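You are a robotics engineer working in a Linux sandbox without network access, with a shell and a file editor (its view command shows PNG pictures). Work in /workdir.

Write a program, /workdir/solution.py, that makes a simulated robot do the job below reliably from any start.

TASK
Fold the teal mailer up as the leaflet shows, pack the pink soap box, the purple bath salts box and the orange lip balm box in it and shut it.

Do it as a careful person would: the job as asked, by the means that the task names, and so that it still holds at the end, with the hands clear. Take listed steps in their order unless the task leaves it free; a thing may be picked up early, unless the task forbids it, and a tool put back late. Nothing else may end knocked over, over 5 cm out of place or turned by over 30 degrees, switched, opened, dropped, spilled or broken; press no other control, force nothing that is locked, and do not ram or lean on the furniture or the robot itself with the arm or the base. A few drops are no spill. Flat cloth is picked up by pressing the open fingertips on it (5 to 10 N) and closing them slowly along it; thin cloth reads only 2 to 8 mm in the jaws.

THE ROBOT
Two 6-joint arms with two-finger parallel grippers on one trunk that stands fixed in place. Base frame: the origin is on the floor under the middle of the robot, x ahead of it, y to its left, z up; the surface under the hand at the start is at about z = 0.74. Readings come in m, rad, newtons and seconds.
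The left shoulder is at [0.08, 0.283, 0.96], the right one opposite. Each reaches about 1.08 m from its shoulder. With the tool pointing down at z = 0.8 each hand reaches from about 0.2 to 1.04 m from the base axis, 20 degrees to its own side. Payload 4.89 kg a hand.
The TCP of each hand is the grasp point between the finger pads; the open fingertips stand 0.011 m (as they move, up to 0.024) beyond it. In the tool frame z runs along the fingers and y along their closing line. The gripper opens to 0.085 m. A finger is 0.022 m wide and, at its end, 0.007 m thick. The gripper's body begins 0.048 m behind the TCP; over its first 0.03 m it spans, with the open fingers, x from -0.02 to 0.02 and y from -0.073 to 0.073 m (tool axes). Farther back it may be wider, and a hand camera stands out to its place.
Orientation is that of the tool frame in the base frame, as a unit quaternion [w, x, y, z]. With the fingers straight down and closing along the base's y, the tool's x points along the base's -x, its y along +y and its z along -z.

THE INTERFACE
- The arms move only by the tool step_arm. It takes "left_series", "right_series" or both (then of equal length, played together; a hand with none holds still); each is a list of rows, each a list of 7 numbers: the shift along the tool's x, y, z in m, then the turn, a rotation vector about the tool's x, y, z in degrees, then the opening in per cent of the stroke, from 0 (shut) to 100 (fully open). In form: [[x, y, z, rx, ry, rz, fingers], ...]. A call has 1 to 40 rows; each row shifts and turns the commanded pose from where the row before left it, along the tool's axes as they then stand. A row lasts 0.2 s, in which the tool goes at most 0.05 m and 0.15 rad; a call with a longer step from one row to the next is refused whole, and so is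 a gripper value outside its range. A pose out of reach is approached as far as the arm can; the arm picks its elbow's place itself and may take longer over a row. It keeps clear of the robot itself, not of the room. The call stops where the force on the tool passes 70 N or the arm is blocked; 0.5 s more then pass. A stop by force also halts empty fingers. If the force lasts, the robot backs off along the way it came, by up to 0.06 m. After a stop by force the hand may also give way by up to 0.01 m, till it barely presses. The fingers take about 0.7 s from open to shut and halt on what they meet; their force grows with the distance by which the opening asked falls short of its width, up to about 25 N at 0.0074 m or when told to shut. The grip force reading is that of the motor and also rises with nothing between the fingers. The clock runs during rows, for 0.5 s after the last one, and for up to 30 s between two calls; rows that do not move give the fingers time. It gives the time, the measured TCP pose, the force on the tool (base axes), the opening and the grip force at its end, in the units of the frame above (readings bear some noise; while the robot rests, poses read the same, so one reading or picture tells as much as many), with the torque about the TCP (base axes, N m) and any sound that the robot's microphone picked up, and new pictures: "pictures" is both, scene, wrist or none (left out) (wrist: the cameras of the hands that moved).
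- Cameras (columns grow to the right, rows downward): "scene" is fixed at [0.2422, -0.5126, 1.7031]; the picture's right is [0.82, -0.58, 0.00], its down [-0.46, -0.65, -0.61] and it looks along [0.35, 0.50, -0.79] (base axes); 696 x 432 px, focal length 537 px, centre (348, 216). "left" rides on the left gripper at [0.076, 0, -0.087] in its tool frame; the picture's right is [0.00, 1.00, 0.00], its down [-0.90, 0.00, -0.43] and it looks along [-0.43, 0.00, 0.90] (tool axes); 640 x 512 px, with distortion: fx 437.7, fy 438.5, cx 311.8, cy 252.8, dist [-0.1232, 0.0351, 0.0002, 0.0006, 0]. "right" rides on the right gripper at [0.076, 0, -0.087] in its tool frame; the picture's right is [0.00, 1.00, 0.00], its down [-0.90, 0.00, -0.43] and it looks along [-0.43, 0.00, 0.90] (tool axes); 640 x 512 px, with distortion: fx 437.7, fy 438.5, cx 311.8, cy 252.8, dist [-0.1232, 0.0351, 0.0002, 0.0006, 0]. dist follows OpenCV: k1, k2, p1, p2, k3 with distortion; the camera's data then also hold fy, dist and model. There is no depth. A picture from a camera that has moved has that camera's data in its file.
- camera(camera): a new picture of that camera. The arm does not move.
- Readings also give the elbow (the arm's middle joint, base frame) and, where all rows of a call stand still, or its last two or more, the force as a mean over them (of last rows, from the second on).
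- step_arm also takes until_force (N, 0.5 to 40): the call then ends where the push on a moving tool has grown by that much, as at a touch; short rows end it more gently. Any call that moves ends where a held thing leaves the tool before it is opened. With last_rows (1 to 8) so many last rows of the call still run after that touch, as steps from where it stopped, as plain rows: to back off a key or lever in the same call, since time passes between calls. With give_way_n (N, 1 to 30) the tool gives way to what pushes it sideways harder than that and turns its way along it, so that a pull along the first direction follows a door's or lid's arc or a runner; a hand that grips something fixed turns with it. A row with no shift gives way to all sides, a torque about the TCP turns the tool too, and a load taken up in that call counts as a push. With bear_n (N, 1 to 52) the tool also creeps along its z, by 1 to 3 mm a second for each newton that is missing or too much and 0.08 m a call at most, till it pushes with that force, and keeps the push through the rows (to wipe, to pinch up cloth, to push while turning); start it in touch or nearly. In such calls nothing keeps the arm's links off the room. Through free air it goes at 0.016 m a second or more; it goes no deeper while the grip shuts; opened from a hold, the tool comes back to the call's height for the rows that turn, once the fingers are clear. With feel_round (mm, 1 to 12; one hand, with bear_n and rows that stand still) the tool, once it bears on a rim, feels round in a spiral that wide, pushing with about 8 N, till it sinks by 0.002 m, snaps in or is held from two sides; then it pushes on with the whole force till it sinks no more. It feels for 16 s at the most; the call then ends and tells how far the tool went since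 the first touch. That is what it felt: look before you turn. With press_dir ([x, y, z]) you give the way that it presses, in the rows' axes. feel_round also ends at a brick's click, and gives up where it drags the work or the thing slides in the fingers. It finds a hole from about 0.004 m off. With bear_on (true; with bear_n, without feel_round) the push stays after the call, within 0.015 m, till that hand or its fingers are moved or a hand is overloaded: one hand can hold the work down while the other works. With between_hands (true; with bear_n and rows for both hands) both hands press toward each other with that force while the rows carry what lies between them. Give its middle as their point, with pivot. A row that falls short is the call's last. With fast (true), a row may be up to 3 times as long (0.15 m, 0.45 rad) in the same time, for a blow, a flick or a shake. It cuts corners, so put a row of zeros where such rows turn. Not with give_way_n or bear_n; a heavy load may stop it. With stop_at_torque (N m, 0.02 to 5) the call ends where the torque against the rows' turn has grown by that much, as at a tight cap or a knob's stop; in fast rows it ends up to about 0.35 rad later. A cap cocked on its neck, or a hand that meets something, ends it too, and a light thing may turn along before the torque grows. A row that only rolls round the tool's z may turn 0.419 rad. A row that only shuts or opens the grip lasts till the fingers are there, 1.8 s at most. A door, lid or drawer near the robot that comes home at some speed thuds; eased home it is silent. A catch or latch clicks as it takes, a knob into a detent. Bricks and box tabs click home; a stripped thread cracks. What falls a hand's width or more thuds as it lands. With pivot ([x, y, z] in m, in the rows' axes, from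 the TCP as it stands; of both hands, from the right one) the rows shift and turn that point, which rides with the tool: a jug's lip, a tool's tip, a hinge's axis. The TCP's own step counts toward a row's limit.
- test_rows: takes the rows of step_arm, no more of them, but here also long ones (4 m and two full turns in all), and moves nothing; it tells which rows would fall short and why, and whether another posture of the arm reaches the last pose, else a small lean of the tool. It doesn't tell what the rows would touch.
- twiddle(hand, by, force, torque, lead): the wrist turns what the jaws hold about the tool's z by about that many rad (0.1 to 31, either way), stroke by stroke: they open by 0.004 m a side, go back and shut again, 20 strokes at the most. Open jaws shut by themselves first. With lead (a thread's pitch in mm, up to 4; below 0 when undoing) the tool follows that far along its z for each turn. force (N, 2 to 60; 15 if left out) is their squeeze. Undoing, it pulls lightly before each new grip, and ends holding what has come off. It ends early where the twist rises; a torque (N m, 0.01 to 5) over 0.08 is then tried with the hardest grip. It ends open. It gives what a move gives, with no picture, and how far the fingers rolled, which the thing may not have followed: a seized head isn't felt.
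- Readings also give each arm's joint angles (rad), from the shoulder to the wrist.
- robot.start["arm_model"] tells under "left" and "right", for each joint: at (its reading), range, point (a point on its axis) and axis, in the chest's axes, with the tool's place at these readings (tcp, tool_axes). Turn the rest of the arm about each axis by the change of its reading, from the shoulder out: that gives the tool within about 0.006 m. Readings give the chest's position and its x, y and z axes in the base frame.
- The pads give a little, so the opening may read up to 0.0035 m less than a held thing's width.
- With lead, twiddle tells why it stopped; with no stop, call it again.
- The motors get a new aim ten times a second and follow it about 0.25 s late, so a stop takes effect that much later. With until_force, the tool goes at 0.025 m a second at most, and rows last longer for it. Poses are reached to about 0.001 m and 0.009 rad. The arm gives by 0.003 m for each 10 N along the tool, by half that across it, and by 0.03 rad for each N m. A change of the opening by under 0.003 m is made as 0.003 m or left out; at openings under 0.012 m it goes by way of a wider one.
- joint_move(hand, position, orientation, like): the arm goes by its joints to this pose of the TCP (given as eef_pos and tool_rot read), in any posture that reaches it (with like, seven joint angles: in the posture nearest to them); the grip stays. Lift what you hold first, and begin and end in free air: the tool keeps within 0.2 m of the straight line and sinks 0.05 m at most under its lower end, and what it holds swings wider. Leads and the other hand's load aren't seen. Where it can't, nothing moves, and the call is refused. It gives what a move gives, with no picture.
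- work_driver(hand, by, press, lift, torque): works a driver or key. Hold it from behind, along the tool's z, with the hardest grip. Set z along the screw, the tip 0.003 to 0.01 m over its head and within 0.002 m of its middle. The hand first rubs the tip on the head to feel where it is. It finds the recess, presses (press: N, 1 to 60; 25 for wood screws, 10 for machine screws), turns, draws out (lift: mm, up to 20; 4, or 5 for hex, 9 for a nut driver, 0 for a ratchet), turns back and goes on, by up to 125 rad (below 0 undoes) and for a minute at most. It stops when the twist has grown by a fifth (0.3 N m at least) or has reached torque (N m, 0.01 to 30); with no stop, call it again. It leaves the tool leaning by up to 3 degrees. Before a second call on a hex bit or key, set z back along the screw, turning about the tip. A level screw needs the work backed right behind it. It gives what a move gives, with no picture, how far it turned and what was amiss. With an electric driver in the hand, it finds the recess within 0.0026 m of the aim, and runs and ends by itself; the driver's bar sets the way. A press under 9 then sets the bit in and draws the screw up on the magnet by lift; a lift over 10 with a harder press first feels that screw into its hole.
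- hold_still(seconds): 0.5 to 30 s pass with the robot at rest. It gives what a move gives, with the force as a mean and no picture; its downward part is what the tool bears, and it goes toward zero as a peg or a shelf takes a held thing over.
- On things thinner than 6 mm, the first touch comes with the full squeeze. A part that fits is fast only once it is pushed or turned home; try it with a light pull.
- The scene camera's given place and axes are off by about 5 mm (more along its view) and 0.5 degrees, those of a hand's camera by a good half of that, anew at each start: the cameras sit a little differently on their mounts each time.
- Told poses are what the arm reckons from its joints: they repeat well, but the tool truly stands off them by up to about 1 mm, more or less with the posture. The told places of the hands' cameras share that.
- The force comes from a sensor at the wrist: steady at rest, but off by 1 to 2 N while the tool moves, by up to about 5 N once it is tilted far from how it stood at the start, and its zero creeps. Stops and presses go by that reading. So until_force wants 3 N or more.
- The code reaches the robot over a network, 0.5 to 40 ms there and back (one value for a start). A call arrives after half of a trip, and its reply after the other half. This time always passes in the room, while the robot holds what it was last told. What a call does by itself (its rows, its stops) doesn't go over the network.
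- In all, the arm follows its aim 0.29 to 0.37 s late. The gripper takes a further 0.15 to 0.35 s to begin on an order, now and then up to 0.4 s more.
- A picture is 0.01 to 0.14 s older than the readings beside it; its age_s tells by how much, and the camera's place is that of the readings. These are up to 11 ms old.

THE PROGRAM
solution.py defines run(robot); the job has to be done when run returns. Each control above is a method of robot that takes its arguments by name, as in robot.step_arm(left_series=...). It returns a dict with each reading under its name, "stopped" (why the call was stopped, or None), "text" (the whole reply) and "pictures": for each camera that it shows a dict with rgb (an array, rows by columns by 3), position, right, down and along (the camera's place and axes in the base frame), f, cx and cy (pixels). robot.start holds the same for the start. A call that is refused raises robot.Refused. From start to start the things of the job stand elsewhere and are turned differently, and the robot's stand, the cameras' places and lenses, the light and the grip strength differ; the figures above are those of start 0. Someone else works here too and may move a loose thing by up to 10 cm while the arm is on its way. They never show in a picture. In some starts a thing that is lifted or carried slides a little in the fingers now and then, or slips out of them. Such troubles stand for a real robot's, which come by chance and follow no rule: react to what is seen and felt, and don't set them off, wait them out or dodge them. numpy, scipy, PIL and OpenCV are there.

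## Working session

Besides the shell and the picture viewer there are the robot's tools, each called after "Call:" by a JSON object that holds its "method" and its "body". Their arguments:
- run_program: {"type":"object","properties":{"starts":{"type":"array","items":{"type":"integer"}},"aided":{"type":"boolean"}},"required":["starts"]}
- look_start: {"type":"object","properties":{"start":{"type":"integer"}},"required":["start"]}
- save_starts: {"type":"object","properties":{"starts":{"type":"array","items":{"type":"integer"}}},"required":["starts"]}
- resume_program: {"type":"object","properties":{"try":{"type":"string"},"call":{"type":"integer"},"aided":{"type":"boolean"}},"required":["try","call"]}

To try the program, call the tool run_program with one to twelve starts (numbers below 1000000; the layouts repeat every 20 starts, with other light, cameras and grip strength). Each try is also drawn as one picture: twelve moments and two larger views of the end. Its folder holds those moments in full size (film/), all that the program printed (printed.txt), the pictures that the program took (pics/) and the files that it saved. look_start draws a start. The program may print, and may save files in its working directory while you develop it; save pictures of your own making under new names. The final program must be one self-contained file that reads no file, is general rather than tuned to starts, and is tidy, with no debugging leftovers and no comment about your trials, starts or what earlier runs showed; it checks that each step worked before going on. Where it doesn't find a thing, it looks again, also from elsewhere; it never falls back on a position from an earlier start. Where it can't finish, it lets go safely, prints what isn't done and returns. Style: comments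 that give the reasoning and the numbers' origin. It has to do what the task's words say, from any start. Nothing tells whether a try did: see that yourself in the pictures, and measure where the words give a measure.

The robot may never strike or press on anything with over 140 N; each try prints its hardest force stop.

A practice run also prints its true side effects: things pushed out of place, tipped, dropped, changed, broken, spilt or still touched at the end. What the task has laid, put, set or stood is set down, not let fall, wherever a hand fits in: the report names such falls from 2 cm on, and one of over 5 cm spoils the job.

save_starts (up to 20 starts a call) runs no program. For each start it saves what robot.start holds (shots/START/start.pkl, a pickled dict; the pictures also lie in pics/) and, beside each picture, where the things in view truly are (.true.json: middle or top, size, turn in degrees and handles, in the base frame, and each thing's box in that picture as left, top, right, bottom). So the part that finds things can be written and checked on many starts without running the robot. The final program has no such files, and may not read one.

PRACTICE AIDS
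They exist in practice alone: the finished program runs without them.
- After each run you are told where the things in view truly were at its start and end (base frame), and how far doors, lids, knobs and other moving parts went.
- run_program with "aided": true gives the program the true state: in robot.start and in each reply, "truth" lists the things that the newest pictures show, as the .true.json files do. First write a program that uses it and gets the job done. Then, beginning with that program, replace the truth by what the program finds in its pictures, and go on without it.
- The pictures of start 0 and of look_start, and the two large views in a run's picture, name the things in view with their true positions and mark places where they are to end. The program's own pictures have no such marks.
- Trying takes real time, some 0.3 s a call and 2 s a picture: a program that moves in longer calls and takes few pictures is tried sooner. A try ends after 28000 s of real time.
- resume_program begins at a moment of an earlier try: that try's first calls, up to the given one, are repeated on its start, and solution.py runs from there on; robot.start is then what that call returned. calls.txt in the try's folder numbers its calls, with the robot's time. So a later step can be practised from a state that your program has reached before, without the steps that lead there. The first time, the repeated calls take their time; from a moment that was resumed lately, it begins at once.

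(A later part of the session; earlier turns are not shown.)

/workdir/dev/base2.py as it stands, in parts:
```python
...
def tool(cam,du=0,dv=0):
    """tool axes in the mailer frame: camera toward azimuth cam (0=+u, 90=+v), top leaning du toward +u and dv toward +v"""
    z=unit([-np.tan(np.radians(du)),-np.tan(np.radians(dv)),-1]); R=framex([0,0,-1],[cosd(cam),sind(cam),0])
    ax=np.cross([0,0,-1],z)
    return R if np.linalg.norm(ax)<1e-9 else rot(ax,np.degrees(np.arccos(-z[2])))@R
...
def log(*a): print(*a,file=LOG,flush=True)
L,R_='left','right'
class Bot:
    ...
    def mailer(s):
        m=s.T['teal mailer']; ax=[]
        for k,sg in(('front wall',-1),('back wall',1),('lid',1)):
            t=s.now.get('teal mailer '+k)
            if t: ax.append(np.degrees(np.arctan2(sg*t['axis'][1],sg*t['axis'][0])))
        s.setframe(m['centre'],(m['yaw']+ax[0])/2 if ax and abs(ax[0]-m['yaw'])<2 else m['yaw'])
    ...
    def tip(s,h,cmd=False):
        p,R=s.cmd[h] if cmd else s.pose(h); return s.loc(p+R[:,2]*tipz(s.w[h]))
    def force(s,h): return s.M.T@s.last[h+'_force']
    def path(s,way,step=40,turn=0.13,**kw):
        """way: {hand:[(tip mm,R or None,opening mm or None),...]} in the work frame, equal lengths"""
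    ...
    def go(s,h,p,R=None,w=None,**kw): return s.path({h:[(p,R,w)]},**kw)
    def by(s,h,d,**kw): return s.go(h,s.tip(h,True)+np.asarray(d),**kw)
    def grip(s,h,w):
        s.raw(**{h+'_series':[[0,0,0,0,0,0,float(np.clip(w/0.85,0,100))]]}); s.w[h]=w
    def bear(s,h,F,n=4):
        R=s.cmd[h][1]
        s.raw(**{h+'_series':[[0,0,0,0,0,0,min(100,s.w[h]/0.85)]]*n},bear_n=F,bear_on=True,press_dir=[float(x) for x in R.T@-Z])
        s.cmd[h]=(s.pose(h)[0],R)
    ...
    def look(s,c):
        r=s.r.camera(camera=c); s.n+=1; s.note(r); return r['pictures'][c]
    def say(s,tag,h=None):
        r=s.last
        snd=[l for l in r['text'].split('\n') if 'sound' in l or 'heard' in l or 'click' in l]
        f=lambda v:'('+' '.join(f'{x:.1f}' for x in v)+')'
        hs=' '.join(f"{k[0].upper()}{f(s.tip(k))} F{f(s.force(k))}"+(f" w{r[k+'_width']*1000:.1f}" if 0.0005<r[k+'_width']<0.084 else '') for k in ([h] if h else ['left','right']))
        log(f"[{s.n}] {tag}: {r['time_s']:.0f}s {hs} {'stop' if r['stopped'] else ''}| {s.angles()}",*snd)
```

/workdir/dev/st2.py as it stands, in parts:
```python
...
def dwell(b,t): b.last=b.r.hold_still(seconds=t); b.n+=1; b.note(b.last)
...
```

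```bash
cd /workdir; dev/L
```

```text
[2] raise: 263s R(97.1 0.0 108.6) F(2.7 -0.6 0.9) | M(-3 1 1) y-0 F=72 B=70 Ro=60 Rt=17 Ri=48 LFe=82 RFe=82 LBe=78 RBe=78
[3] roll: 267s R(77.7 0.7 76.0) F(1.2 0.7 1.5) w55.5 | M(-3 1 1) y-0 Ro=82 Ri=63 RFe=86 RBe=86
[4] roll: 269s R(70.1 0.4 47.7) F(0.9 -0.8 2.4) w55.5 | M(-3 1 1) y-0 Ro=88 Ri=93 RFe=89 RBe=89
[5] roll: 271s R(72.6 0.4 36.2) F(-5.3 0.2 1.9) w44.7 | M(-3 1 1) y-0 Ro=90 Rt=11 Ri=121
[7] free: 273s L(-67.4 -5.5 108.8) F(-0.4 -0.8 -0.7) w27.3 R(74.1 0.6 35.7) F(-0.5 0.0 2.0) w44.4 | M(-1 1 1) y-0 lid=3 tuck=13 Rt=15 Ri=117
[9] on ears: 276s L(-97.6 2.0 62.1) F(-1.6 0.8 11.6) w57.6 | M(0 0 1) y-0 F=78
[10] closing: 295s L(-97.5 -0.7 50.2) F(-2.1 -1.4 12.2) w20.4 | M(0 0 1) y-0 F=91 B=91 lid=-4 Ro=86
[11] held: 296s L(-97.1 -0.1 48.5) F(-0.3 -1.6 22.7) w20.7 | M(0 0 1) y-0 
[11] both: 296s L(-97.1 -0.1 48.5) F(-0.3 -1.6 22.7) w20.7 R(75.3 -0.6 35.4) F(-0.3 0.7 0.6) w44.4 | M(0 0 1) y-0 
left-the-tool 12 stopped in row 4 (right hand): the held 
[13] roll: 299s R(79.7 0.6 29.5) F(-1.4 0.5 3.2) w31.2 | M(0 0 1) y-0 lid=-6 Ro=90 Rt=12 Ri=137
[14] roll: 300s R(84.6 0.1 25.1) F(-6.7 3.1 3.4) w20.4 | M(0 0 1) y-0 Rt=28 Ri=134 RFe=90 RBe=90
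[17] pinch: 303s R(90.6 0.1 22.3) F(2.1 2.1 0.3) w9.3 | M(0 0 2) y-0 Rt=55 Ri=124
40.4
[18] down: 304s R(90.5 0.1 22.1) F(2.7 -1.4 14.7) w9.3 | M(0 0 1) y-0 Rt=57 Ri=122
[19] open: 307s R(90.4 -0.3 22.9) F(-0.9 -0.2 -0.1) w30.0 | M(0 0 2) y-0 Rt=47 Ri=118
[21] up: 309s L(-97.4 -2.4 88.6) F(0.1 -0.9 -0.2) w19.2 R(90.7 -0.5 106.6) F(0.6 -0.1 -0.6) w30.0 | M(1 -0 1) y-0 F=80 B=76 lid=-1 Ro=52 Rt=26 Ri=79 RFe=82 RBe=78
```

```bash
cd /workdir; tail -25 runs/035_start19/calls.txt | cut -c1-150; cat dev/chk.py; cat dev/model.py
```

```text
116 252.0 s step_arm
117 253.8 s step_arm
118 256.1 s step_arm
119 256.1 s camera
120 263.4 s step_arm
121 266.8 s step_arm
122 269.0 s step_arm
123 270.8 s step_arm
124 272.8 s step_arm
125 272.9 s camera
126 274.9 s step_arm
127 276.3 s step_arm
128 295.0 s step_arm
129 296.4 s step_arm
130 298.2 s step_arm
131 299.0 s step_arm
132 300.5 s step_arm
133 302.0 s step_arm
134 303.0 s step_arm
135 303.0 s camera
136 304.3 s step_arm
137 306.8 s step_arm
138 308.0 s step_arm
139 309.0 s step_arm
140 309.0 s camera
import sys; sys.path.insert(0,'/workdir/dev')
import os; os.chdir('/tmp')
exec(open('/workdir/dev/base2.py').read()); exec(open('/workdir/dev/st.py').read())
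import model as m
def H(p,R,w): return (np.array(p,float)+R[:,2]*(24.2-tipz(w)*1000),R,w)
def gap(a,b):
    a=H(*a);b=H(*b); d=m.dist_boxes(m.grip_points(*a),*b); k=min(d,key=lambda k:d[k].min()); d2=m.dist_boxes(m.grip_points(*b),*a); k2=min(d2,key=lambda k:d2[k].min())
    return round(float(min(d[k].min(),d2[k2].min())),1),k2,k
def clr(A,h,lim=8): return m.clearance(A,*H(*h),lim)
QS={'left':None,'right':None}
def ik(h,wp,O=(0.44,0.15)):
    p,R,w=wp; M=rot(Z,-90); Rb=M@R; tcp=np.array([*O,0.74])+M@np.array(p,float)/1000-Rb[:,2]*tipz(w)
    q,e=m.arm_ik(h,tcp,Rb,QS[h]); 
    if e<1e-3: QS[h]=q
    return q,e
def room(h,q):
    P=m.cap_pts(m.arm_caps(h,q)); return dict(ymax=round(max(p[1]+r for p,r in P),3),ymin=round(min(p[1]-r for p,r in P),3),zmin=round(min(p[2]-r for p,r in P)-.74,3))
def show(items,name='m'):
    ims=[np.vstack([m.render(A,[H(*h) for h in hs],view=v,size=330,scale=0.75) for v in ((-35,25),(0,0),(0,90))]) for A,hs in items]
    cv2.imwrite(f'/workdir/view/{name}.png',np.hstack(ims))
"""Offline geometry: mailer panels, gripper boxes, arm capsules (mm in the mailer frame unless said)."""
import numpy as np, cv2, pickle
from scipy.spatial.transform import Rotation as Rot
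def rot(ax,deg): ax=np.asarray(ax,float); return Rot.from_rotvec(ax/np.linalg.norm(ax)*np.radians(deg)).as_matrix()
def rect(a,b,c,d): return [(a,c),(b,c),(b,d),(a,d)]
PAN={'base':(None,None,None,rect(-93,93,-56.5,56.5)),
 'F':('base',(0,-56.5),(-1,0,0),rect(-91,91,-121.5,-56.5)),'B':('base',(0,56.5),(1,0,0),rect(-91,91,56.5,121.5)),
 'lid':('B',(0,121.5),(1,0,0),rect(-83,83,121.5,231)),
 'tuck':('lid',(0,231),(1,0,0),[(-77.5,231),(77.5,231),(77.5,268),(71,283.5),(56,290),(-56,290),(-71,283.5),(-77.5,268)])}
for n,s in(('L',-1),('R',1)):
    m=lambda P:[(s*a,b) for a,b in P]; ax=(0,-s,0)
    PAN[n+'o']=('base',(s*93,0),ax,m(rect(93,158.3,-58,58)))
    PAN[n+'t']=(n+'o',(s*158.3,0),ax,m(rect(158.3,165.3,-54,54)))
    PAN[n+'i']=(n+'t',(s*165.3,0),ax,m([(165.3,-54),(228.7,-51),(228.7,51),(165.3,54)]))
    ear=[(90,60),(139,60),(142.5,64),(142.5,103.7),(117,118),(90,119.5)]
    PAN[n+'Be']=('B',(s*90,0),ax,m(ear)); PAN[n+'Fe']=('F',(s*90,0),ax,m([(a,-b) for a,b in ear]))
    PAN[n+'w']=('lid',(s*82,0),ax,m([(82,124),(92,125.5),(102,130),(112,138),(124,151),(138,171),(138,204.6),(82,224.5)]))
def panel_frames(A):
    T={'base':(np.eye(3),np.zeros(3))}
    for n,(par,h,ax,_) in PAN.items():
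        if par:
            R=rot(ax,A.get(n,0)); h=np.array([h[0],h[1],1.5]); Rp,tp=T[par]; T[n]=(Rp@R,Rp@(h-R@h)+tp)
    return T
PTS={}
for n,v in PAN.items():
    P=np.array(v[3],float); pts=[]
    for a,b in zip(P,np.roll(P,-1,0)):
        k=int(np.linalg.norm(b-a)/2.5)+1; pts+=[a+(b-a)*i/k for i in range(k)]
    for x in np.arange(P[:,0].min(),P[:,0].max(),5):
        for y in np.arange(P[:,1].min(),P[:,1].max(),5):
            if cv2.pointPolygonTest(P.astype('f4'),(float(x),float(y)),False)>0: pts.append(np.array([x,y]))
    PTS[n]=np.c_[np.array(pts),np.full(len(pts),1.5)]
def tipz(w): return 11+np.sqrt(57.3**2-(w/2-5.4)**2)-43.7
def grip_boxes(w):
    """(name, centre, axes, half) in the tool frame with origin at the closed tip (24.2 mm past the TCP)."""
    B=[]; t=tipz(w)-24.2; I=np.eye(3)
    def seg(name,a,b,hx,r):
        a=np.array([0,*a]);b=np.array([0,*b]);d=(b-a)/np.linalg.norm(b-a)
        B.append((name,(a+b)/2,np.column_stack([[1,0,0],np.cross(d,[1,0,0]),d]),np.array([hx,r,np.linalg.norm(b-a)/2+r*0.6])))
    for s,nm in((1,'+'),(-1,'-')):
        y=w/2
        B.append(('pad'+nm,np.array([0,s*(y+3),t-18.7]),I,np.array([11,3,18.7])))
        B.append(('fol'+nm,np.array([0,s*(y+9),t-26]),I,np.array([7,4,20])))
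        seg('fol2'+nm,(s*(y+8),t-43),(s*(y+26),t-50),9,6.5)
        ang=np.arcsin((y-5.4)/57.3); k=(np.radians(40.3)-ang)
        ky,kz=30.6+31.5*np.cos(k)+4.1*np.sin(k),-108+31.5*np.sin(k)-4.1*np.cos(k)
        seg('coup'+nm,(s*(y+26),t-50),(s*ky,kz),14,6.5)
        seg('drv'+nm,(s*30.6,-108),(s*ky,kz),8,7)
        seg('link'+nm,(s*(y+7.5),t-44),(s*12.7,-101.5),19.5,6)
    B.append(('palm',np.array([0,0,-95]),I,np.array([15,32,25])))
    for a in (0,30,60): B.append(('body',np.array([0,0,-200]),rot([0,0,1],a),np.array([38,10.2,82]))); B.append(('body',np.array([0,0,-200]),rot([0,0,1],a+90),np.array([38,10.2,82])))
    B.append(('conn',np.array([-42,0,-122]),I,np.array([13,17,21])))
    B.append(('cam',np.array([83,0,-121]),rot([0,1,0],-25),np.array([13,17,13])))
    B.append(('camarm',np.array([55,0,-134]),rot([0,1,0],-25),np.array([22,6,4])))
    return B
def dist_boxes(P,p,R,w):
    Q=(P-p)@R; out={}
    for n,c,A,h in grip_boxes(w):
        q=np.abs((Q-c)@A)-h; d=np.linalg.norm(np.maximum(q,0),axis=1)+np.minimum(q.max(1),0)
        out[n]=np.minimum(out.get(n,1e9),d)
    return out
def grip_points(p,R,w):
    g=np.array([[a,b,c] for a in(-1,0,1) for b in(-1,0,1) for c in(-1,-.5,0,.5,1)])
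    return np.vstack([(c+(g*h)@A.T)@R.T+p for n,c,A,h in grip_boxes(w)])
def clearance(A,p,R,w,lim=8):
    T=panel_frames(A); res=[]
    names=list(PAN); P=np.vstack([PTS[n]@T[n][0].T+T[n][1] for n in names]); idx=np.cumsum([0]+[len(PTS[n]) for n in names])
    for part,d in dist_boxes(P,p,R,w).items():
        for i,n in enumerate(names):
            m=d[idx[i]:idx[i+1]].min()-1.5
            if m<lim: res.append((round(float(m),1),part,n))
    z=grip_points(p,R,w)[:,2].min()
    if z<lim: res.append((round(float(z),1),'any','table'))
    return sorted(res)
def hands_gap(a,b):
    return min(d.min() for d in dist_boxes(grip_points(*a),*b).values())
def render(A,hands,view=(-35,25),size=420,scale=1.0,centre=(0,20,80)):
    C=rot([1,0,0],view[1]-90)@rot([0,0,1],view[0]); im=np.full((size,size,3),235,'u1'); zb=np.full((size,size),-1e9)
    def face(P,col):
        Q=(np.asarray(P)-centre)@C.T; n=np.cross(Q[1]-Q[0],Q[2]-Q[0]); 
        if np.linalg.norm(n)<1e-9: return
        n/=np.linalg.norm(n); xy=np.c_[size/2+Q[:,0]*scale,size/2-Q[:,1]*scale]
        if abs(n[2])<0.02: cv2.polylines(im,[xy.round().astype('i4')],True,(0,0,0)); return
        m=np.zeros((size,size),'u1'); cv2.fillPoly(m,[xy.round().astype('i4')],1); cv2.polylines(m,[xy.round().astype('i4')],True,2)
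        yy,xx=np.nonzero(m); z=Q[0,2]-(n[0]*((xx-size/2)/scale-Q[0,0])+n[1]*((size/2-yy)/scale-Q[0,1]))/n[2]; z=np.clip(z,Q[:,2].min(),Q[:,2].max())
        ok=z>zb[yy,xx]; yy,xx=yy[ok],xx[ok]; zb[yy,xx]=z[ok]; im[yy,xx]=(np.array(col)*(0.55+0.45*abs(n[2])))[None]*np.where(m[yy,xx]==2,0.4,1)[:,None]
    T=panel_frames(A)
    for n,v in PAN.items(): face(np.c_[np.array(v[3]),np.full(len(v[3]),1.5)]@T[n][0].T+T[n][1],(190,190,40))
    for (p,R,w),col in zip(hands,((90,90,230),(90,170,230))):
        for n,c,Ax,h in grip_boxes(w):
            for k in range(3):
                for s in(-1,1):
                    q=np.zeros((4,3)); q[:,k]=s; q[:,(k+1)%3]=[-1,1,1,-1]; q[:,(k+2)%3]=[-1,-1,1,1]
                    face((c+(q*h)@Ax.T)@R.T+p,col)
    return im
# ---- arm (metres, base frame)
AM=pickle.load(open('/workdir/shots/0/start.pkl','rb'))['arm_model']
def arm_fk(h,q):
    m=AM[h]; R=np.eye(3); t=np.zeros(3); pts=[]; axs=[]
    for i in (0,1,3,4,5,6):
        p=np.array(m['point'][i]); ax=np.array(m['axis'][i]); ax/=np.linalg.norm(ax)
        pts.append(R@p+t); axs.append(R@ax)
        Ri=Rot.from_rotvec(ax*(q[i]-m['at'][i])).as_matrix(); t=R@(p-Ri@p)+t; R=R@Ri
    o=np.array([0,0,0.96]); return np.array(pts)+o,np.array(axs),R@np.array(m['tcp'])+t+o,R@np.array(m['tool_axes']).T
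def arm_ik(h,p,R,q0=None):
    q=np.array(AM[h]['at'] if q0 is None else q0,float); J=[0,1,3,4,5,6]
    for it in range(100):
        pts,axs,tcp,Rt=arm_fk(h,q); e=np.r_[p-tcp,0.3*Rot.from_matrix(R@Rt.T).as_rotvec()]
        if np.linalg.norm(e)<1e-4: break
        Jm=np.r_[np.cross(axs,tcp-pts).T,0.3*axs.T]; dq=Jm.T@np.linalg.solve(Jm@Jm.T+1e-4*np.eye(6),e); q[J]+=dq*min(1,0.2/np.abs(dq).max())
    return q,np.linalg.norm(e)
def arm_caps(h,q):
    pts,axs,tcp,R=arm_fk(h,q); w2=pts[5]-R[:,2]*0.1
    return [(pts[1],pts[2]+axs[2]*np.dot(pts[1]-pts[2],axs[2]),0.06),(pts[2],pts[3],0.045),(pts[3]-(pts[4]-pts[3])*0.25,pts[4],0.045),(pts[4]-(w2-pts[4])*0.25,w2,0.045),(w2-R[:,2]*0.02,tcp-R[:,2]*0.09,0.043)]
def cap_pts(caps): return [(a+(b-a)*t,r) for a,b,r in caps for t in np.linspace(0,1,7)]
def arms_gap(qa,qb):
    A=cap_pts(arm_caps('left',qa));B=cap_pts(arm_caps('right',qb))
    return min(np.linalg.norm(a-b)-r-s for a,r in A for b,s in B)
```

View /workdir/runs/035_start19/film.png

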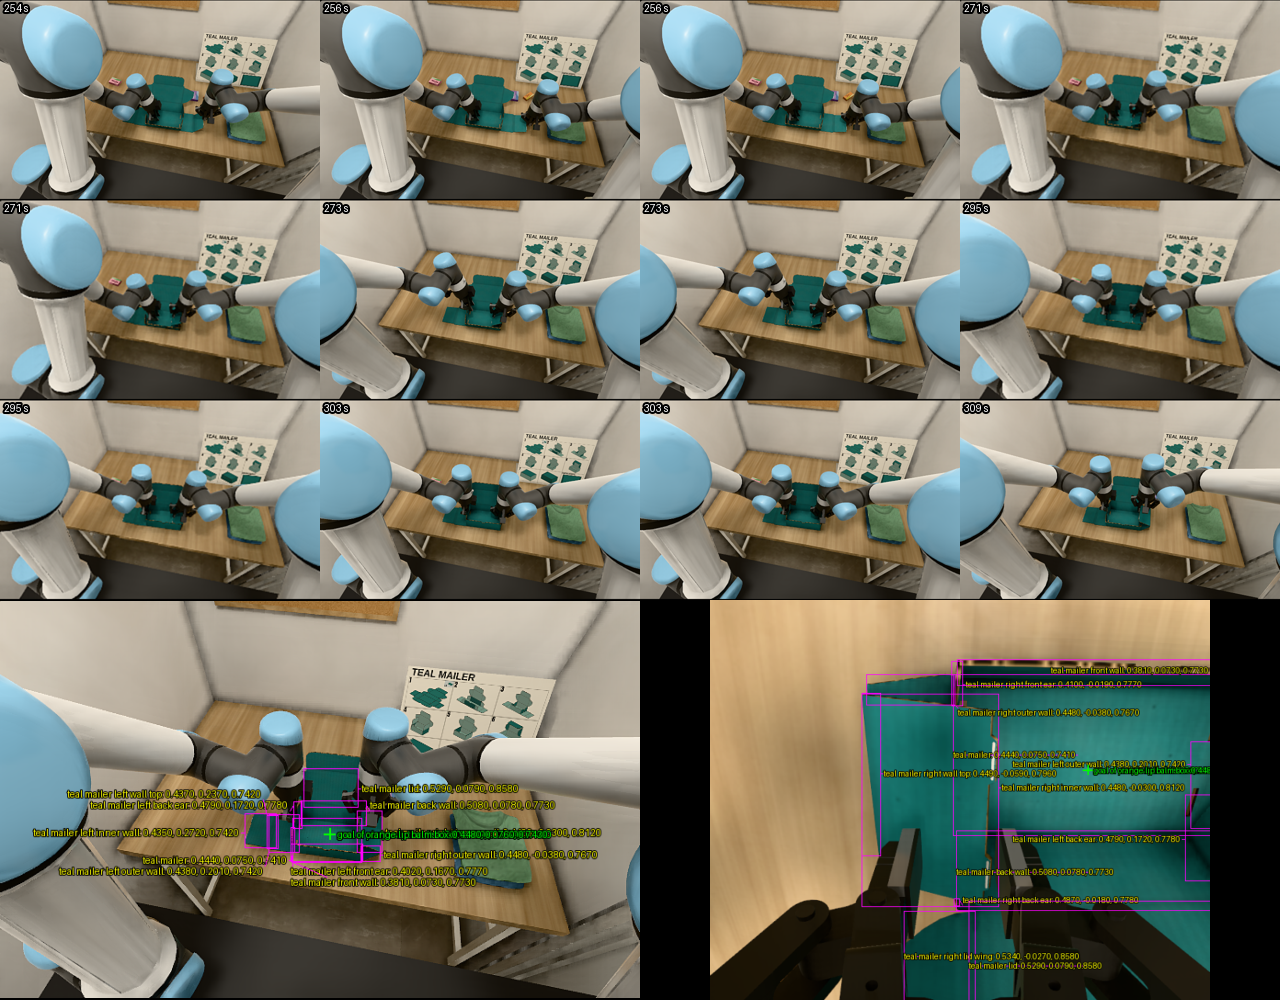

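```bash
cd /workdir; cat > dev/e.py <<'E'
def run(robot):
    b=Bot(robot); b.look('scene'); b.mailer(); su=1; h=R_; g=L
    b.say('start'); R=tool(-90,0,-32)
    b.path({h:[([85,0,30],tool(-90),22),([87,22,32],R,18)]}); b.say('lean',h)
    b.path({h:[([89.5,22,30],R,12.5)]}); b.say('close',h)
    for z in (26,23,20,17,14):
        b.go(h,[89.5,22,z],step=1.5); b.say('down',h)
        if b.force(h)[2]>35: break
    dwell(b,1); b.say('dwell',h); log([l for l in b.last['text'].split('\n') if not l.startswith(('left','right','chest','time_s','truth'))])
    b.by(h,[0,0,10]); b.grip(h,30); b.say('open',h); b.by(h,[0,0,90]); b.by(g,[0,0,50]); b.say('up'); b.look(h)
E
cat dev/base2.py dev/st.py dev/st2.py dev/e.py > solution.py
```

```text
(no output)
```

Call:
{"method": "resume_program", "body": {"try": "035_start19", "call": 132, "aided": true}}

```text
start 19: the program ran to its end; ended at 320 s after 15 calls; force stops 0; side effects: none; picture: runs/036_start19/film.png
truly, at the start (base frame, m): teal mailer middle [0.442, 0.231, 0.741], turned -87.0 degrees; pink soap box middle [0.66, 0.445, 0.75], turned 78.0 degrees; teal mailer inside top [0.446, 0.232, 0.743], turned -87.0 degrees; purple bath salts box middle [0.641, 0.035, 0.749], turned -85.0 degrees; orange lip balm box middle [0.652, -0.165, 0.749], turned -42.0 degrees; teal mailer left lid wing middle [0.613, 0.347, 0.741], turned to 0.0 degrees (shut 90.0, open 0.0); teal mailer left back ear middle [0.523, 0.351, 0.741], turned to 0.0 degrees (shut 90.0, open 0.0); teal mailer right lid wing middle [0.625, 0.136, 0.741], turned to 0.0 degrees (shut 90.0, open 0.0); teal mailer right inner wall middle [0.454, 0.034, 0.741], turned to 0.0 degrees (shut 90.0, open 0.0); teal mailer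 right back ear middle [0.536, 0.121, 0.741], turned to 0.0 degrees (shut 90.0, open 0.0); teal mailer right wall top middle [0.452, 0.07, 0.741], turned to 0.0 degrees (shut 90.0, open 0.0); teal mailer left wall top middle [0.433, 0.393, 0.741], turned to 0.0 degrees (shut 90.0, open 0.0); teal mailer left inner wall middle [0.431, 0.428, 0.741], turned to 0.0 degrees (shut 90.0, open 0.0); teal mailer left outer wall middle [0.435, 0.357, 0.741], turned to -0.0 degrees (shut 90.0, open 0.0); teal mailer lid middle [0.619, 0.241, 0.741], turned to -0.0 degrees (shut 90.0, open 0.0); mailer leaflet middle [0.877, -0.288, 0.873], turned -89.0 degrees
truly, at the end (base frame, m): teal mailer middle [0.45, 0.072, 0.741], turned -84.0 degrees; teal mailer inside top [0.454, 0.072, 0.743], turned -84.0 degrees; purple bath salts box middle [0.64, -0.08, 0.749], turned 0.0 degrees; orange lip balm box middle [0.652, -0.165, 0.749], turned -42.0 degrees; teal mailer right inner wall middle [0.461, -0.032, 0.809], turned to 78.8 degrees (shut 90.0, open 0.0); teal mailer left front ear middle [0.403, 0.163, 0.777], turned to 76.5 degrees (shut 90.0, open 0.0); teal mailer left back ear middle [0.48, 0.173, 0.777], turned to 73.4 degrees (shut 90.0, open 0.0); teal mailer right lid wing middle [0.547, -0.025, 0.858], turned to -0.4 degrees (shut 90.0, open 0.0); teal mailer right wall top middle [0.464, -0.062, 0.796], turned to 31.6 degrees (shut 90.0, open 0.0); teal mailer right front ear middle [0.423, -0.025, 0.777], turned to 82.5 degrees (shut 90.0, open 0.0); teal mailer right back ear middle [0.5, -0.019, 0.778], turned to 78.4 degrees (shut 90.0, open 0.0); teal mailer left outer wall middle [0.437, 0.197, 0.742], turned to 0.6 degrees (shut 90.0, open 0.0); teal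 mailer right outer wall middle [0.462, -0.041, 0.767], turned to 51.2 degrees (shut 90.0, open 0.0); teal mailer left wall top middle [0.434, 0.233, 0.742], turned to 0.0 degrees (shut 90.0, open 0.0); teal mailer lid middle [0.535, 0.081, 0.858], turned to -1.1 degrees (shut 90.0, open 0.0); teal mailer front wall middle [0.388, 0.065, 0.773], turned to 79.5 degrees (shut 90.0, open 0.0)
truly, parts that move: teal mailer left lid wing turns from 90 (shut) to 0 (open) degrees: 0 at the start, -1 to 0.1 on the way, -1 at the end; teal mailer left back ear turns from 90 (shut) to 0 (open) degrees: 0 at the start, 0 to 78.5 on the way, 73.4 at the end; teal mailer right lid wing turns from 90 (shut) to 0 (open) degrees: 0 at the start, -0.4 to 0.1 on the way, -0.4 at the end; teal mailer right inner wall turns from 90 (shut) to 0 (open) degrees: 0 at the start, 0 to 136.6 on the way, 78.8 at the end; teal mailer right back ear turns from 90 (shut) to 0 (open) degrees: 0 at the start, 0 to 90.3 on the way, 78.4 at the end; teal mailer right wall top turns from 90 (shut) to 0 (open) degrees: 0 at the start, 0 to 58.2 on the way, 31.6 at the end; teal mailer left wall top turns from 90 (shut) to 0 (open) degrees: 0 at the start, -0.1 to 0 on the way, 0 at the end; teal mailer left inner wall turns from 90 (shut) to 0 (open) degrees: 0 at the start, 0 to 0 on the way, -0 at the end
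```

```bash
cd /workdir; dev/L
```

```text
[1] start: 300s L(-96.8 0.5 48.4) F(-0.2 -1.8 25.5) w20.7 R(84.6 0.3 25.2) F(-6.7 3.1 3.4) w20.4 | M(0 0 1) y-0 F=92 B=92 lid=-6 Ro=90 Rt=29 Ri=134 LFe=83 RFe=90 LBe=78 RBe=90
[2] lean: 303s R(89.3 20.2 31.3) F(-1.4 -3.3 3.6) w19.2 | M(4 6 1) y4 Rt=35 Ri=130 LFe=77 LBe=75
[3] close: 304s R(90.9 20.8 29.4) F(-3.6 -1.6 2.2) w15.3 | M(4 6 1) y4 Rt=42 Ri=128
[4] down: 306s R(91.6 21.2 28.0) F(-0.9 -1.6 9.0) w14.4 | M(4 6 1) y4 Rt=47 Ri=126
[5] down: 307s R(91.5 21.6 24.7) F(-1.2 -0.6 7.0) w13.5 | M(4 6 1) y4 Rt=49
[6] down: 308s R(91.7 21.3 21.2) F(1.1 0.7 6.2) w13.5 | M(4 6 1) y4 Rt=51 Ri=124
[7] down: 309s R(92.1 21.5 17.7) F(2.1 1.7 6.8) w13.2 | M(4 6 1) y4 Rt=53
left-the-tool 8 stopped in row 2 (right hand): the held 
[9] down: 313s R(92.2 21.4 15.3) F(9.2 -4.2 5.3) w12.3 | M(4 6 1) y4 Rt=58 Ri=119
[10] dwell: 314s R(92.0 21.5 15.3) F(8.7 -3.6 5.6) w12.3 | M(3 6 1) y4 
['head pan, tilt: [0.192, 0.915]']
[12] open: 317s R(89.9 21.7 24.0) F(0.1 -0.9 -1.5) w30.3 | M(4 6 4) y4 t1 Rt=45
OFF 14 left 13 ['head pan, tilt: [0.192, 0.915]']
[14] up: 320s L(-97.7 -1.4 85.7) F(0.5 -0.5 0.0) w20.7 R(89.5 22.1 114.3) F(-0.5 0.0 -1.4) w30.3 | M(4 6 1) y4 F=80 B=77 lid=-1 Ro=51 Rt=32 Ri=79 RFe=82 RBe=78
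```

```bash
cd /workdir; cat runs/033_start19/log.txt; ls runs/033_start19/pics runs/036_start19/pics runs/036_start19/film; grep -o "teal mailer right [a-z ]* turns[^;]*" runs/03[356]_start19/*.txt | head -30
```

```text
[2] under: 258s R(231.4 0.6 7.3) F(21.8 -0.7 5.1) | M(-1 1 1) y-0 F=72 B=70 lid=3 Rt=2 Ri=15 LFe=82 RFe=82 LBe=78
[3] raise: 260s R(212.0 -0.1 24.2) F(2.6 0.0 -0.3) | M(-5 1 1) y-0 Ro=5 Rt=10 Ri=25 RBe=78
[4] raise: 261s R(194.8 0.1 54.1) F(1.5 -0.4 -0.6) | M(-5 1 1) y-0 Ro=16 Rt=13 Ri=28
[5] raise: 263s R(171.4 0.1 79.9) F(2.1 -0.5 -0.4) | M(-5 1 1) y-0 Ro=32
[6] raise: 266s R(97.5 0.1 108.1) F(1.8 -0.9 0.8) | M(-5 1 1) y-0 Ro=74 Ri=26 RBe=83
[7] roll: 268s R(90.3 0.7 103.6) F(1.9 -0.1 0.7) w30.0 | M(-5 1 1) y-0 Ro=85 Rt=11 Ri=24 RFe=88 RBe=88
[8] roll: 271s R(80.3 0.2 83.8) F(1.9 -0.4 1.8) w51.9 | M(-5 1 1) y-0 Ro=93 Rt=17 Ri=33 RFe=98 RBe=98
[9] roll: 273s R(72.2 0.5 61.8) F(1.1 0.7 2.7) w55.2 | M(-5 1 1) y-0 Ro=94 Rt=24 Ri=63 RFe=103 RBe=102
[10] roll: 274s R(70.0 -0.1 44.3) F(1.1 -0.5 1.4) w55.2 | M(-5 1 1) y-0 Ro=92 Ri=92 RFe=96 RBe=96
[11] roll: 276s R(74.1 0.7 35.4) F(-6.1 -2.3 10.6) w39.9 | M(-4 1 1) y-0 Ro=90 Ri=115 RFe=89 RBe=89
OFF 12 right 14 ['head pan, tilt: [0.192, 0.915]']
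[12] roll: 278s R(77.7 1.4 33.4) F(-25.8 -2.0 23.5) w34.5 | M(0 2 1) y-0 Rt=28
OFF 13 right 15 ['head pan, tilt: [0.192, 0.915]']
[15] pinch: 280s R(79.4 1.8 33.1) F(-29.5 -2.7 24.5) w33.9 | M(1 2 1) y-0 Rt=30
 39.2
[16] open: 282s R(78.4 1.6 34.4) F(-1.7 2.3 1.4) w35.1 | M(1 2 1) y-0 Ri=112
left-the-tool 17 stopped in row 3 (right hand): the held 
[18] up: 284s R(89.5 -0.6 112.6) F(-0.2 0.5 -0.8) w30.0 | M(1 2 1) y-0 Ro=51 Rt=14 Ri=65 RFe=82 RBe=78
runs/033_start19/pics:
157_scene.json
157_scene.png
172_scene.json
172_scene.png
176_right.json
176_right.png

runs/036_start19/film:
00_254s.png
01_254s.png
02_269s.png
03_269s.png
04_295s.png
05_295s.png
06_300s.png
07_300s.png
08_317s.png
09_317s.png
10_320s.png
11_320s.png

runs/036_start19/pics:
175_scene.json
175_scene.png
190_right.json
190_right.png
```

View /workdir/view/grip.png

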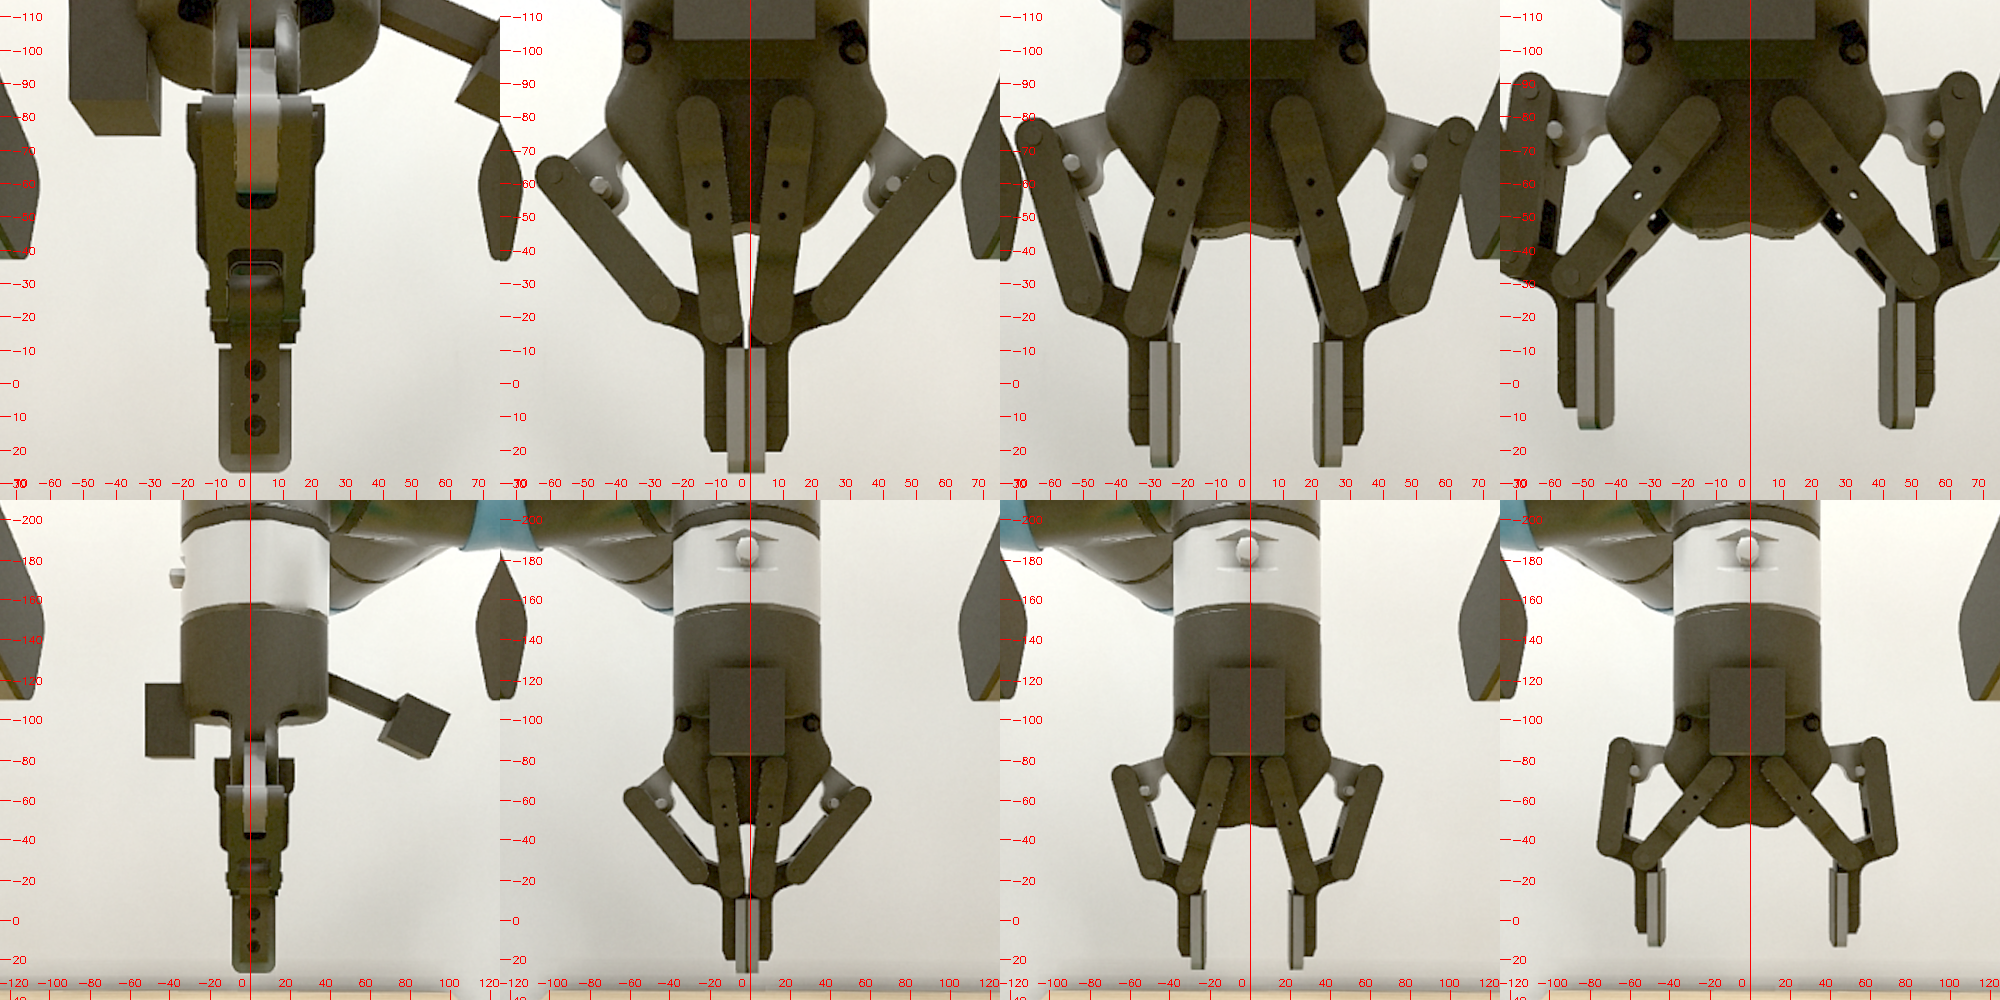

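```bash
cd /workdir; tail -8 runs/036_start19/calls.txt; cat > dev/e.py <<'E'
def txt(b): log([l for l in b.last['text'].split('\n') if not l.startswith(('left','right','chest','time_s','truth','head'))])
def run(robot):
    b=Bot(robot); b.look('scene'); b.mailer(); su=1; h=R_; g=L
    b.say('start')
    for F in (12,20,30,40,50):
        b.bear(h,F,6); b.say('down',h); txt(b)
    b.by(h,[0,0,10]); b.grip(h,30); b.say('open',h); b.by(h,[0,0,90]); b.by(g,[0,0,50]); b.say('up'); b.look(h)
E
cat dev/base2.py dev/st.py dev/st2.py dev/e.py > solution.py
```

```text
140 311.8 s step_arm
141 313.0 s step_arm
142 314.5 s hold_still
143 315.4 s step_arm
144 316.6 s step_arm
145 317.9 s step_arm
146 319.6 s step_arm
147 319.6 s camera
```

Call:
{"method": "resume_program", "body": {"try": "036_start19", "call": 142, "aided": true}}

```text
start 19: the program ran to its end; ended at 329 s after 11 calls; force stops 0; side effects: none; picture: runs/037_start19/film.png
truly, at the start (base frame, m): teal mailer middle [0.442, 0.231, 0.741], turned -87.0 degrees; pink soap box middle [0.66, 0.445, 0.75], turned 78.0 degrees; teal mailer inside top [0.446, 0.232, 0.743], turned -87.0 degrees; purple bath salts box middle [0.641, 0.035, 0.749], turned -85.0 degrees; orange lip balm box middle [0.652, -0.165, 0.749], turned -42.0 degrees; teal mailer left lid wing middle [0.613, 0.347, 0.741], turned to 0.0 degrees (shut 90.0, open 0.0); teal mailer left back ear middle [0.523, 0.351, 0.741], turned to 0.0 degrees (shut 90.0, open 0.0); teal mailer right lid wing middle [0.625, 0.136, 0.741], turned to 0.0 degrees (shut 90.0, open 0.0); teal mailer right inner wall middle [0.454, 0.034, 0.741], turned to 0.0 degrees (shut 90.0, open 0.0); teal mailer right back ear middle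 [0.536, 0.121, 0.741], turned to 0.0 degrees (shut 90.0, open 0.0); teal mailer right wall top middle [0.452, 0.07, 0.741], turned to 0.0 degrees (shut 90.0, open 0.0); teal mailer left wall top middle [0.433, 0.393, 0.741], turned to 0.0 degrees (shut 90.0, open 0.0); teal mailer left inner wall middle [0.431, 0.428, 0.741], turned to 0.0 degrees (shut 90.0, open 0.0); teal mailer left outer wall middle [0.435, 0.357, 0.741], turned to -0.0 degrees (shut 90.0, open 0.0); teal mailer lid middle [0.619, 0.241, 0.741], turned to -0.0 degrees (shut 90.0, open 0.0); mailer leaflet middle [0.877, -0.288, 0.873], turned -89.0 degrees
truly, at the end (base frame, m): teal mailer middle [0.451, 0.072, 0.741], turned -84.0 degrees; teal mailer inside top [0.455, 0.073, 0.743], turned -84.0 degrees; purple bath salts box middle [0.64, -0.08, 0.749], turned 0.0 degrees; orange lip balm box middle [0.652, -0.165, 0.749], turned -42.0 degrees; teal mailer right inner wall middle [0.461, -0.03, 0.807], turned to 77.9 degrees (shut 90.0, open 0.0); teal mailer right wall top middle [0.465, -0.061, 0.796], turned to 36.6 degrees (shut 90.0, open 0.0); teal mailer left front ear middle [0.403, 0.164, 0.777], turned to 76.5 degrees (shut 90.0, open 0.0); teal mailer left back ear middle [0.48, 0.173, 0.777], turned to 73.5 degrees (shut 90.0, open 0.0); teal mailer right front ear middle [0.423, -0.024, 0.777], turned to 82.5 degrees (shut 90.0, open 0.0); teal mailer left lid wing middle [0.523, 0.187, 0.858], turned to -1.3 degrees (shut 90.0, open 0.0); teal mailer right lid wing middle [0.545, -0.024, 0.858], turned to -0.4 degrees (shut 90.0, open 0.0); teal mailer right outer wall middle [0.463, -0.041, 0.767], turned to 51.4 degrees (shut 90.0, open 0.0); teal mailer left outer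 wall middle [0.437, 0.198, 0.742], turned to 0.7 degrees (shut 90.0, open 0.0); teal mailer lid middle [0.534, 0.081, 0.858], turned to -1.0 degrees (shut 90.0, open 0.0); teal mailer left wall top middle [0.434, 0.233, 0.742], turned to -0.0 degrees (shut 90.0, open 0.0); teal mailer front wall middle [0.389, 0.066, 0.773], turned to 79.5 degrees (shut 90.0, open 0.0)
truly, parts that move: teal mailer left lid wing turns from 90 (shut) to 0 (open) degrees: 0 at the start, -3.8 to 0 on the way, -1.3 at the end; teal mailer left back ear turns from 90 (shut) to 0 (open) degrees: 0 at the start, 0 to 78.4 on the way, 73.5 at the end; teal mailer right lid wing turns from 90 (shut) to 0 (open) degrees: 0 at the start, -0.4 to 0 on the way, -0.4 at the end; teal mailer right inner wall turns from 90 (shut) to 0 (open) degrees: 0 at the start, 0 to 134 on the way, 77.9 at the end; teal mailer right back ear turns from 90 (shut) to 0 (open) degrees: 0 at the start, 0 to 0 on the way, 0 at the end; teal mailer right wall top turns from 90 (shut) to 0 (open) degrees: 0 at the start, 0 to 66.6 on the way, 36.6 at the end; teal mailer left wall top turns from 90 (shut) to 0 (open) degrees: 0 at the start, 0 to 0 on the way, -0 at the end; teal mailer left inner wall turns from 90 (shut) to 0 (open) degrees: 0 at the start, 0 to 0 on the way, -0 at the end
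```

```bash
cd /workdir; dev/L
```

```text
[1] start: 314s L(-100.5 0.1 45.0) F(-1.1 -2.1 24.0) w21.9 R(89.6 9.6 15.4) F(8.4 -4.2 5.6) w12.3 | M(0 0 1) y0 F=91 B=91 Ro=90 Rt=58 Ri=119 LFe=77 RFe=90 LBe=75 Lw=-4
[2] down: 316s R(89.4 9.5 14.9) F(10.4 -5.1 13.2) w12.9 | M(0 0 1) y0 
[]
[3] down: 318s R(89.1 9.4 14.4) F(11.6 -5.4 20.9) w12.9 | M(0 0 1) y0 
[]
[4] down: 320s R(89.0 9.1 13.7) F(12.8 -5.6 31.1) w13.2 | M(0 0 1) y0 Rt=61 Ri=115
[]
[5] down: 322s R(89.1 8.9 13.2) F(10.7 -5.8 39.6) w13.2 | M(0 0 1) y0 Rt=64 Ri=112
[]
[6] down: 324s R(88.9 8.9 12.6) F(11.3 -5.7 50.2) w13.2 | M(0 0 1) y0 Ri=111
[]
[8] open: 326s R(89.1 9.6 14.0) F(10.5 -1.8 25.6) w29.7 | M(0 0 1) y0 Rt=67 Ri=105
OFF 9 right 19 ['head pan, tilt: [0.192, 0.915]']
[10] up: 329s L(-101.7 -1.1 85.7) F(-0.1 -0.1 0.0) w23.1 R(86.7 10.5 94.2) F(-0.2 -0.1 -1.3) w29.7 | M(1 1 1) y0 Ro=51 Rt=37 Ri=78 RFe=82 Lw=-1
```

```bash
cd /workdir; cat > dev/e.py <<'E'
def txt(b): log([l for l in b.last['text'].split('\n') if not l.startswith(('left','right','chest','time_s','truth','head'))])
def run(robot):
    b=Bot(robot); b.look('scene'); b.mailer(); su=1; h=R_; g=L
    b.say('start'); b.by(h,[1.5,0,1]); b.grip(h,7); b.say('pinch',h); log(b.last[h+'_grasp_force'])
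    for F in (12,20,30,40,50):
        b.bear(h,F,6); b.say('down',h); txt(b)
    b.by(h,[0,0,15]); b.say('less',h); b.grip(h,30); b.say('open',h); b.by(h,[0,0,90]); b.by(g,[0,0,50]); b.say('up'); b.look(h)
E
cat dev/base2.py dev/st.py dev/st2.py dev/e.py > solution.py
```

```text
(no output)
```

Call:
{"method": "resume_program", "body": {"try": "036_start19", "call": 142, "aided": true}}

```text
start 19: the program ran to its end; ended at 332 s after 13 calls; force stops 0; side effects: none; picture: runs/038_start19/film.png
truly, at the start (base frame, m): teal mailer middle [0.442, 0.231, 0.741], turned -87.0 degrees; pink soap box middle [0.66, 0.445, 0.75], turned 78.0 degrees; teal mailer inside top [0.446, 0.232, 0.743], turned -87.0 degrees; purple bath salts box middle [0.641, 0.035, 0.749], turned -85.0 degrees; orange lip balm box middle [0.652, -0.165, 0.749], turned -42.0 degrees; teal mailer left lid wing middle [0.613, 0.347, 0.741], turned to 0.0 degrees (shut 90.0, open 0.0); teal mailer left back ear middle [0.523, 0.351, 0.741], turned to 0.0 degrees (shut 90.0, open 0.0); teal mailer right lid wing middle [0.625, 0.136, 0.741], turned to 0.0 degrees (shut 90.0, open 0.0); teal mailer right inner wall middle [0.454, 0.034, 0.741], turned to 0.0 degrees (shut 90.0, open 0.0); teal mailer right back ear middle [0.536, 0.121, 0.741], turned to 0.0 degrees (shut 90.0, open 0.0); teal mailer right wall top middle [0.452, 0.07, 0.741], turned to 0.0 degrees (shut 90.0, open 0.0); teal mailer left wall top middle [0.433, 0.393, 0.741], turned to 0.0 degrees (shut 90.0, open 0.0); teal mailer left inner wall middle [0.431, 0.428, 0.741], turned to 0.0 degrees (shut 90.0, open 0.0); teal mailer left outer wall middle [0.435, 0.357, 0.741], turned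 to -0.0 degrees (shut 90.0, open 0.0); teal mailer lid middle [0.619, 0.241, 0.741], turned to -0.0 degrees (shut 90.0, open 0.0); mailer leaflet middle [0.877, -0.288, 0.873], turned -89.0 degrees
truly, at the end (base frame, m): teal mailer middle [0.45, 0.072, 0.741], turned -84.0 degrees; teal mailer inside top [0.454, 0.073, 0.743], turned -84.0 degrees; purple bath salts box middle [0.64, -0.08, 0.749], turned 0.0 degrees; orange lip balm box middle [0.652, -0.165, 0.749], turned -42.0 degrees; teal mailer right inner wall middle [0.461, -0.03, 0.807], turned to 78.3 degrees (shut 90.0, open 0.0); teal mailer right wall top middle [0.464, -0.061, 0.796], turned to 36.1 degrees (shut 90.0, open 0.0); teal mailer left front ear middle [0.402, 0.164, 0.777], turned to 75.9 degrees (shut 90.0, open 0.0); teal mailer left back ear middle [0.48, 0.173, 0.777], turned to 73.4 degrees (shut 90.0, open 0.0); teal mailer left lid wing middle [0.524, 0.186, 0.858], turned to -1.3 degrees (shut 90.0, open 0.0); teal mailer right lid wing middle [0.545, -0.025, 0.858], turned to -0.4 degrees (shut 90.0, open 0.0); teal mailer right front ear middle [0.422, -0.024, 0.777], turned to 82.5 degrees (shut 90.0, open 0.0); teal mailer right outer wall middle [0.462, -0.041, 0.767], turned to 51.4 degrees (shut 90.0, open 0.0); teal mailer left outer wall middle [0.437, 0.198, 0.742], turned to 0.7 degrees (shut 90.0, open 0.0); teal mailer lid middle [0.534, 0.081, 0.858], turned to -1.1 degrees (shut 90.0, open 0.0); teal mailer left wall top middle [0.434, 0.233, 0.742], turned to -0.0 degrees (shut 90.0, open 0.0); teal mailer front wall middle [0.388, 0.066, 0.773], turned to 79.5 degrees (shut 90.0, open 0.0)
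truly, parts that move: teal mailer left lid wing turns from 90 (shut) to 0 (open) degrees: 0 at the start, -3.8 to 0 on the way, -1.3 at the end; teal mailer left back ear turns from 90 (shut) to 0 (open) degrees: 0 at the start, 0 to 74.6 on the way, 73.4 at the end; teal mailer right lid wing turns from 90 (shut) to 0 (open) degrees: 0 at the start, -0.4 to 0 on the way, -0.4 at the end; teal mailer right inner wall turns from 90 (shut) to 0 (open) degrees: 0 at the start, 0 to 120.6 on the way, 78.3 at the end; teal mailer right back ear turns from 90 (shut) to 0 (open) degrees: 0 at the start, 0 to 0 on the way, 0 at the end; teal mailer right wall top turns from 90 (shut) to 0 (open) degrees: 0 at the start, 0 to 65.8 on the way, 36.1 at the end; teal mailer left wall top turns from 90 (shut) to 0 (open) degrees: 0 at the start, 0 to 0 on the way, -0 at the end; teal mailer left inner wall turns from 90 (shut) to 0 (open) degrees: 0 at the start, 0 to 0 on the way, 0 at the end
```

```bash
cd /workdir; dev/L
```

```text
[1] start: 314s L(-100.5 0.1 45.0) F(-1.1 -2.1 24.0) w21.9 R(89.6 9.6 15.4) F(8.4 -4.2 5.6) w12.3 | M(0 0 1) y0 F=91 B=91 Ro=90 Rt=58 Ri=119 LFe=77 RFe=90 LBe=75 Lw=-4
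[3] pinch: 317s R(90.3 9.9 15.1) F(7.8 -3.8 2.7) w10.8 | M(0 0 1) y0 Ri=121
12.2
[4] down: 319s R(90.3 9.9 15.0) F(8.5 -2.1 12.7) w10.5 | M(0 0 1) y0 Rt=60
[]
[5] down: 321s R(90.2 9.9 14.9) F(9.7 -2.6 19.4) w10.5 | M(0 0 1) y0 
[]
[6] down: 323s R(90.6 10.1 14.4) F(8.1 -3.3 29.0) w10.8 | M(0 0 1) y0 Rt=61 Ri=119
[]
[7] down: 324s R(90.4 9.8 13.8) F(9.0 -3.7 39.1) w10.8 | M(0 0 1) y0 Rt=64 Ri=116
[]
[8] down: 326s R(90.3 9.7 13.4) F(11.2 -6.5 49.4) w10.8 | M(0 0 1) y0 Rt=66 Ri=114
[]
OFF 9 right 15 ['head pan, tilt: [0.192, 0.915]']
[9] less: 327s R(90.3 9.1 13.4) F(5.0 -3.2 14.4) w10.8 | M(0 0 1) y0 
[10] open: 329s R(90.6 8.2 14.7) F(0.9 0.6 1.3) w30.3 | M(0 0 1) y0 Rt=60 Ri=110
OFF 11 right 20 ['head pan, tilt: [0.192, 0.915]']
[12] up: 332s L(-101.5 -0.8 86.3) F(0.1 -0.5 0.0) w22.5 R(88.6 11.0 98.5) F(-0.4 -0.2 -1.4) w30.3 | M(1 -0 1) y0 Ro=51 Rt=36 Ri=78 RFe=82 Lw=-1
```

```bash
cd /workdir; cat > dev/e.py <<'E'
def txt(b): log([l for l in b.last['text'].split('\n') if not l.startswith(('left','right','chest','time_s','truth','head'))])
def run(robot):
    b=Bot(robot); b.look('scene'); b.mailer(); su=1; h=R_; g=L
    b.say('start'); b.go(h,b.tip(h)+[1.5,0,2],tool(-90,0,-32),step=1,turn=0.02); b.say('align'); b.grip(h,4); b.say('pinch',h); log(b.last[h+'_grasp_force'])
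    b.by(g,[0,0,60]); b.go(g,[-60,0,120],tool(180,-35,0),80); b.go(g,[-10,0,60]); b.look(g); b.look(h);b.say('look')
    for F in (20,35,50):
        b.bear(h,F,8); b.say('down',h); txt(b)
    b.look(g); b.look(h); log(b.T['teal mailer right inner wall']); log(b.T['teal mailer right wall top']); log(b.T['teal mailer right outer wall'])
E
cat dev/base2.py dev/st.py dev/st2.py dev/e.py > solution.py
```

```text
(no output)
```

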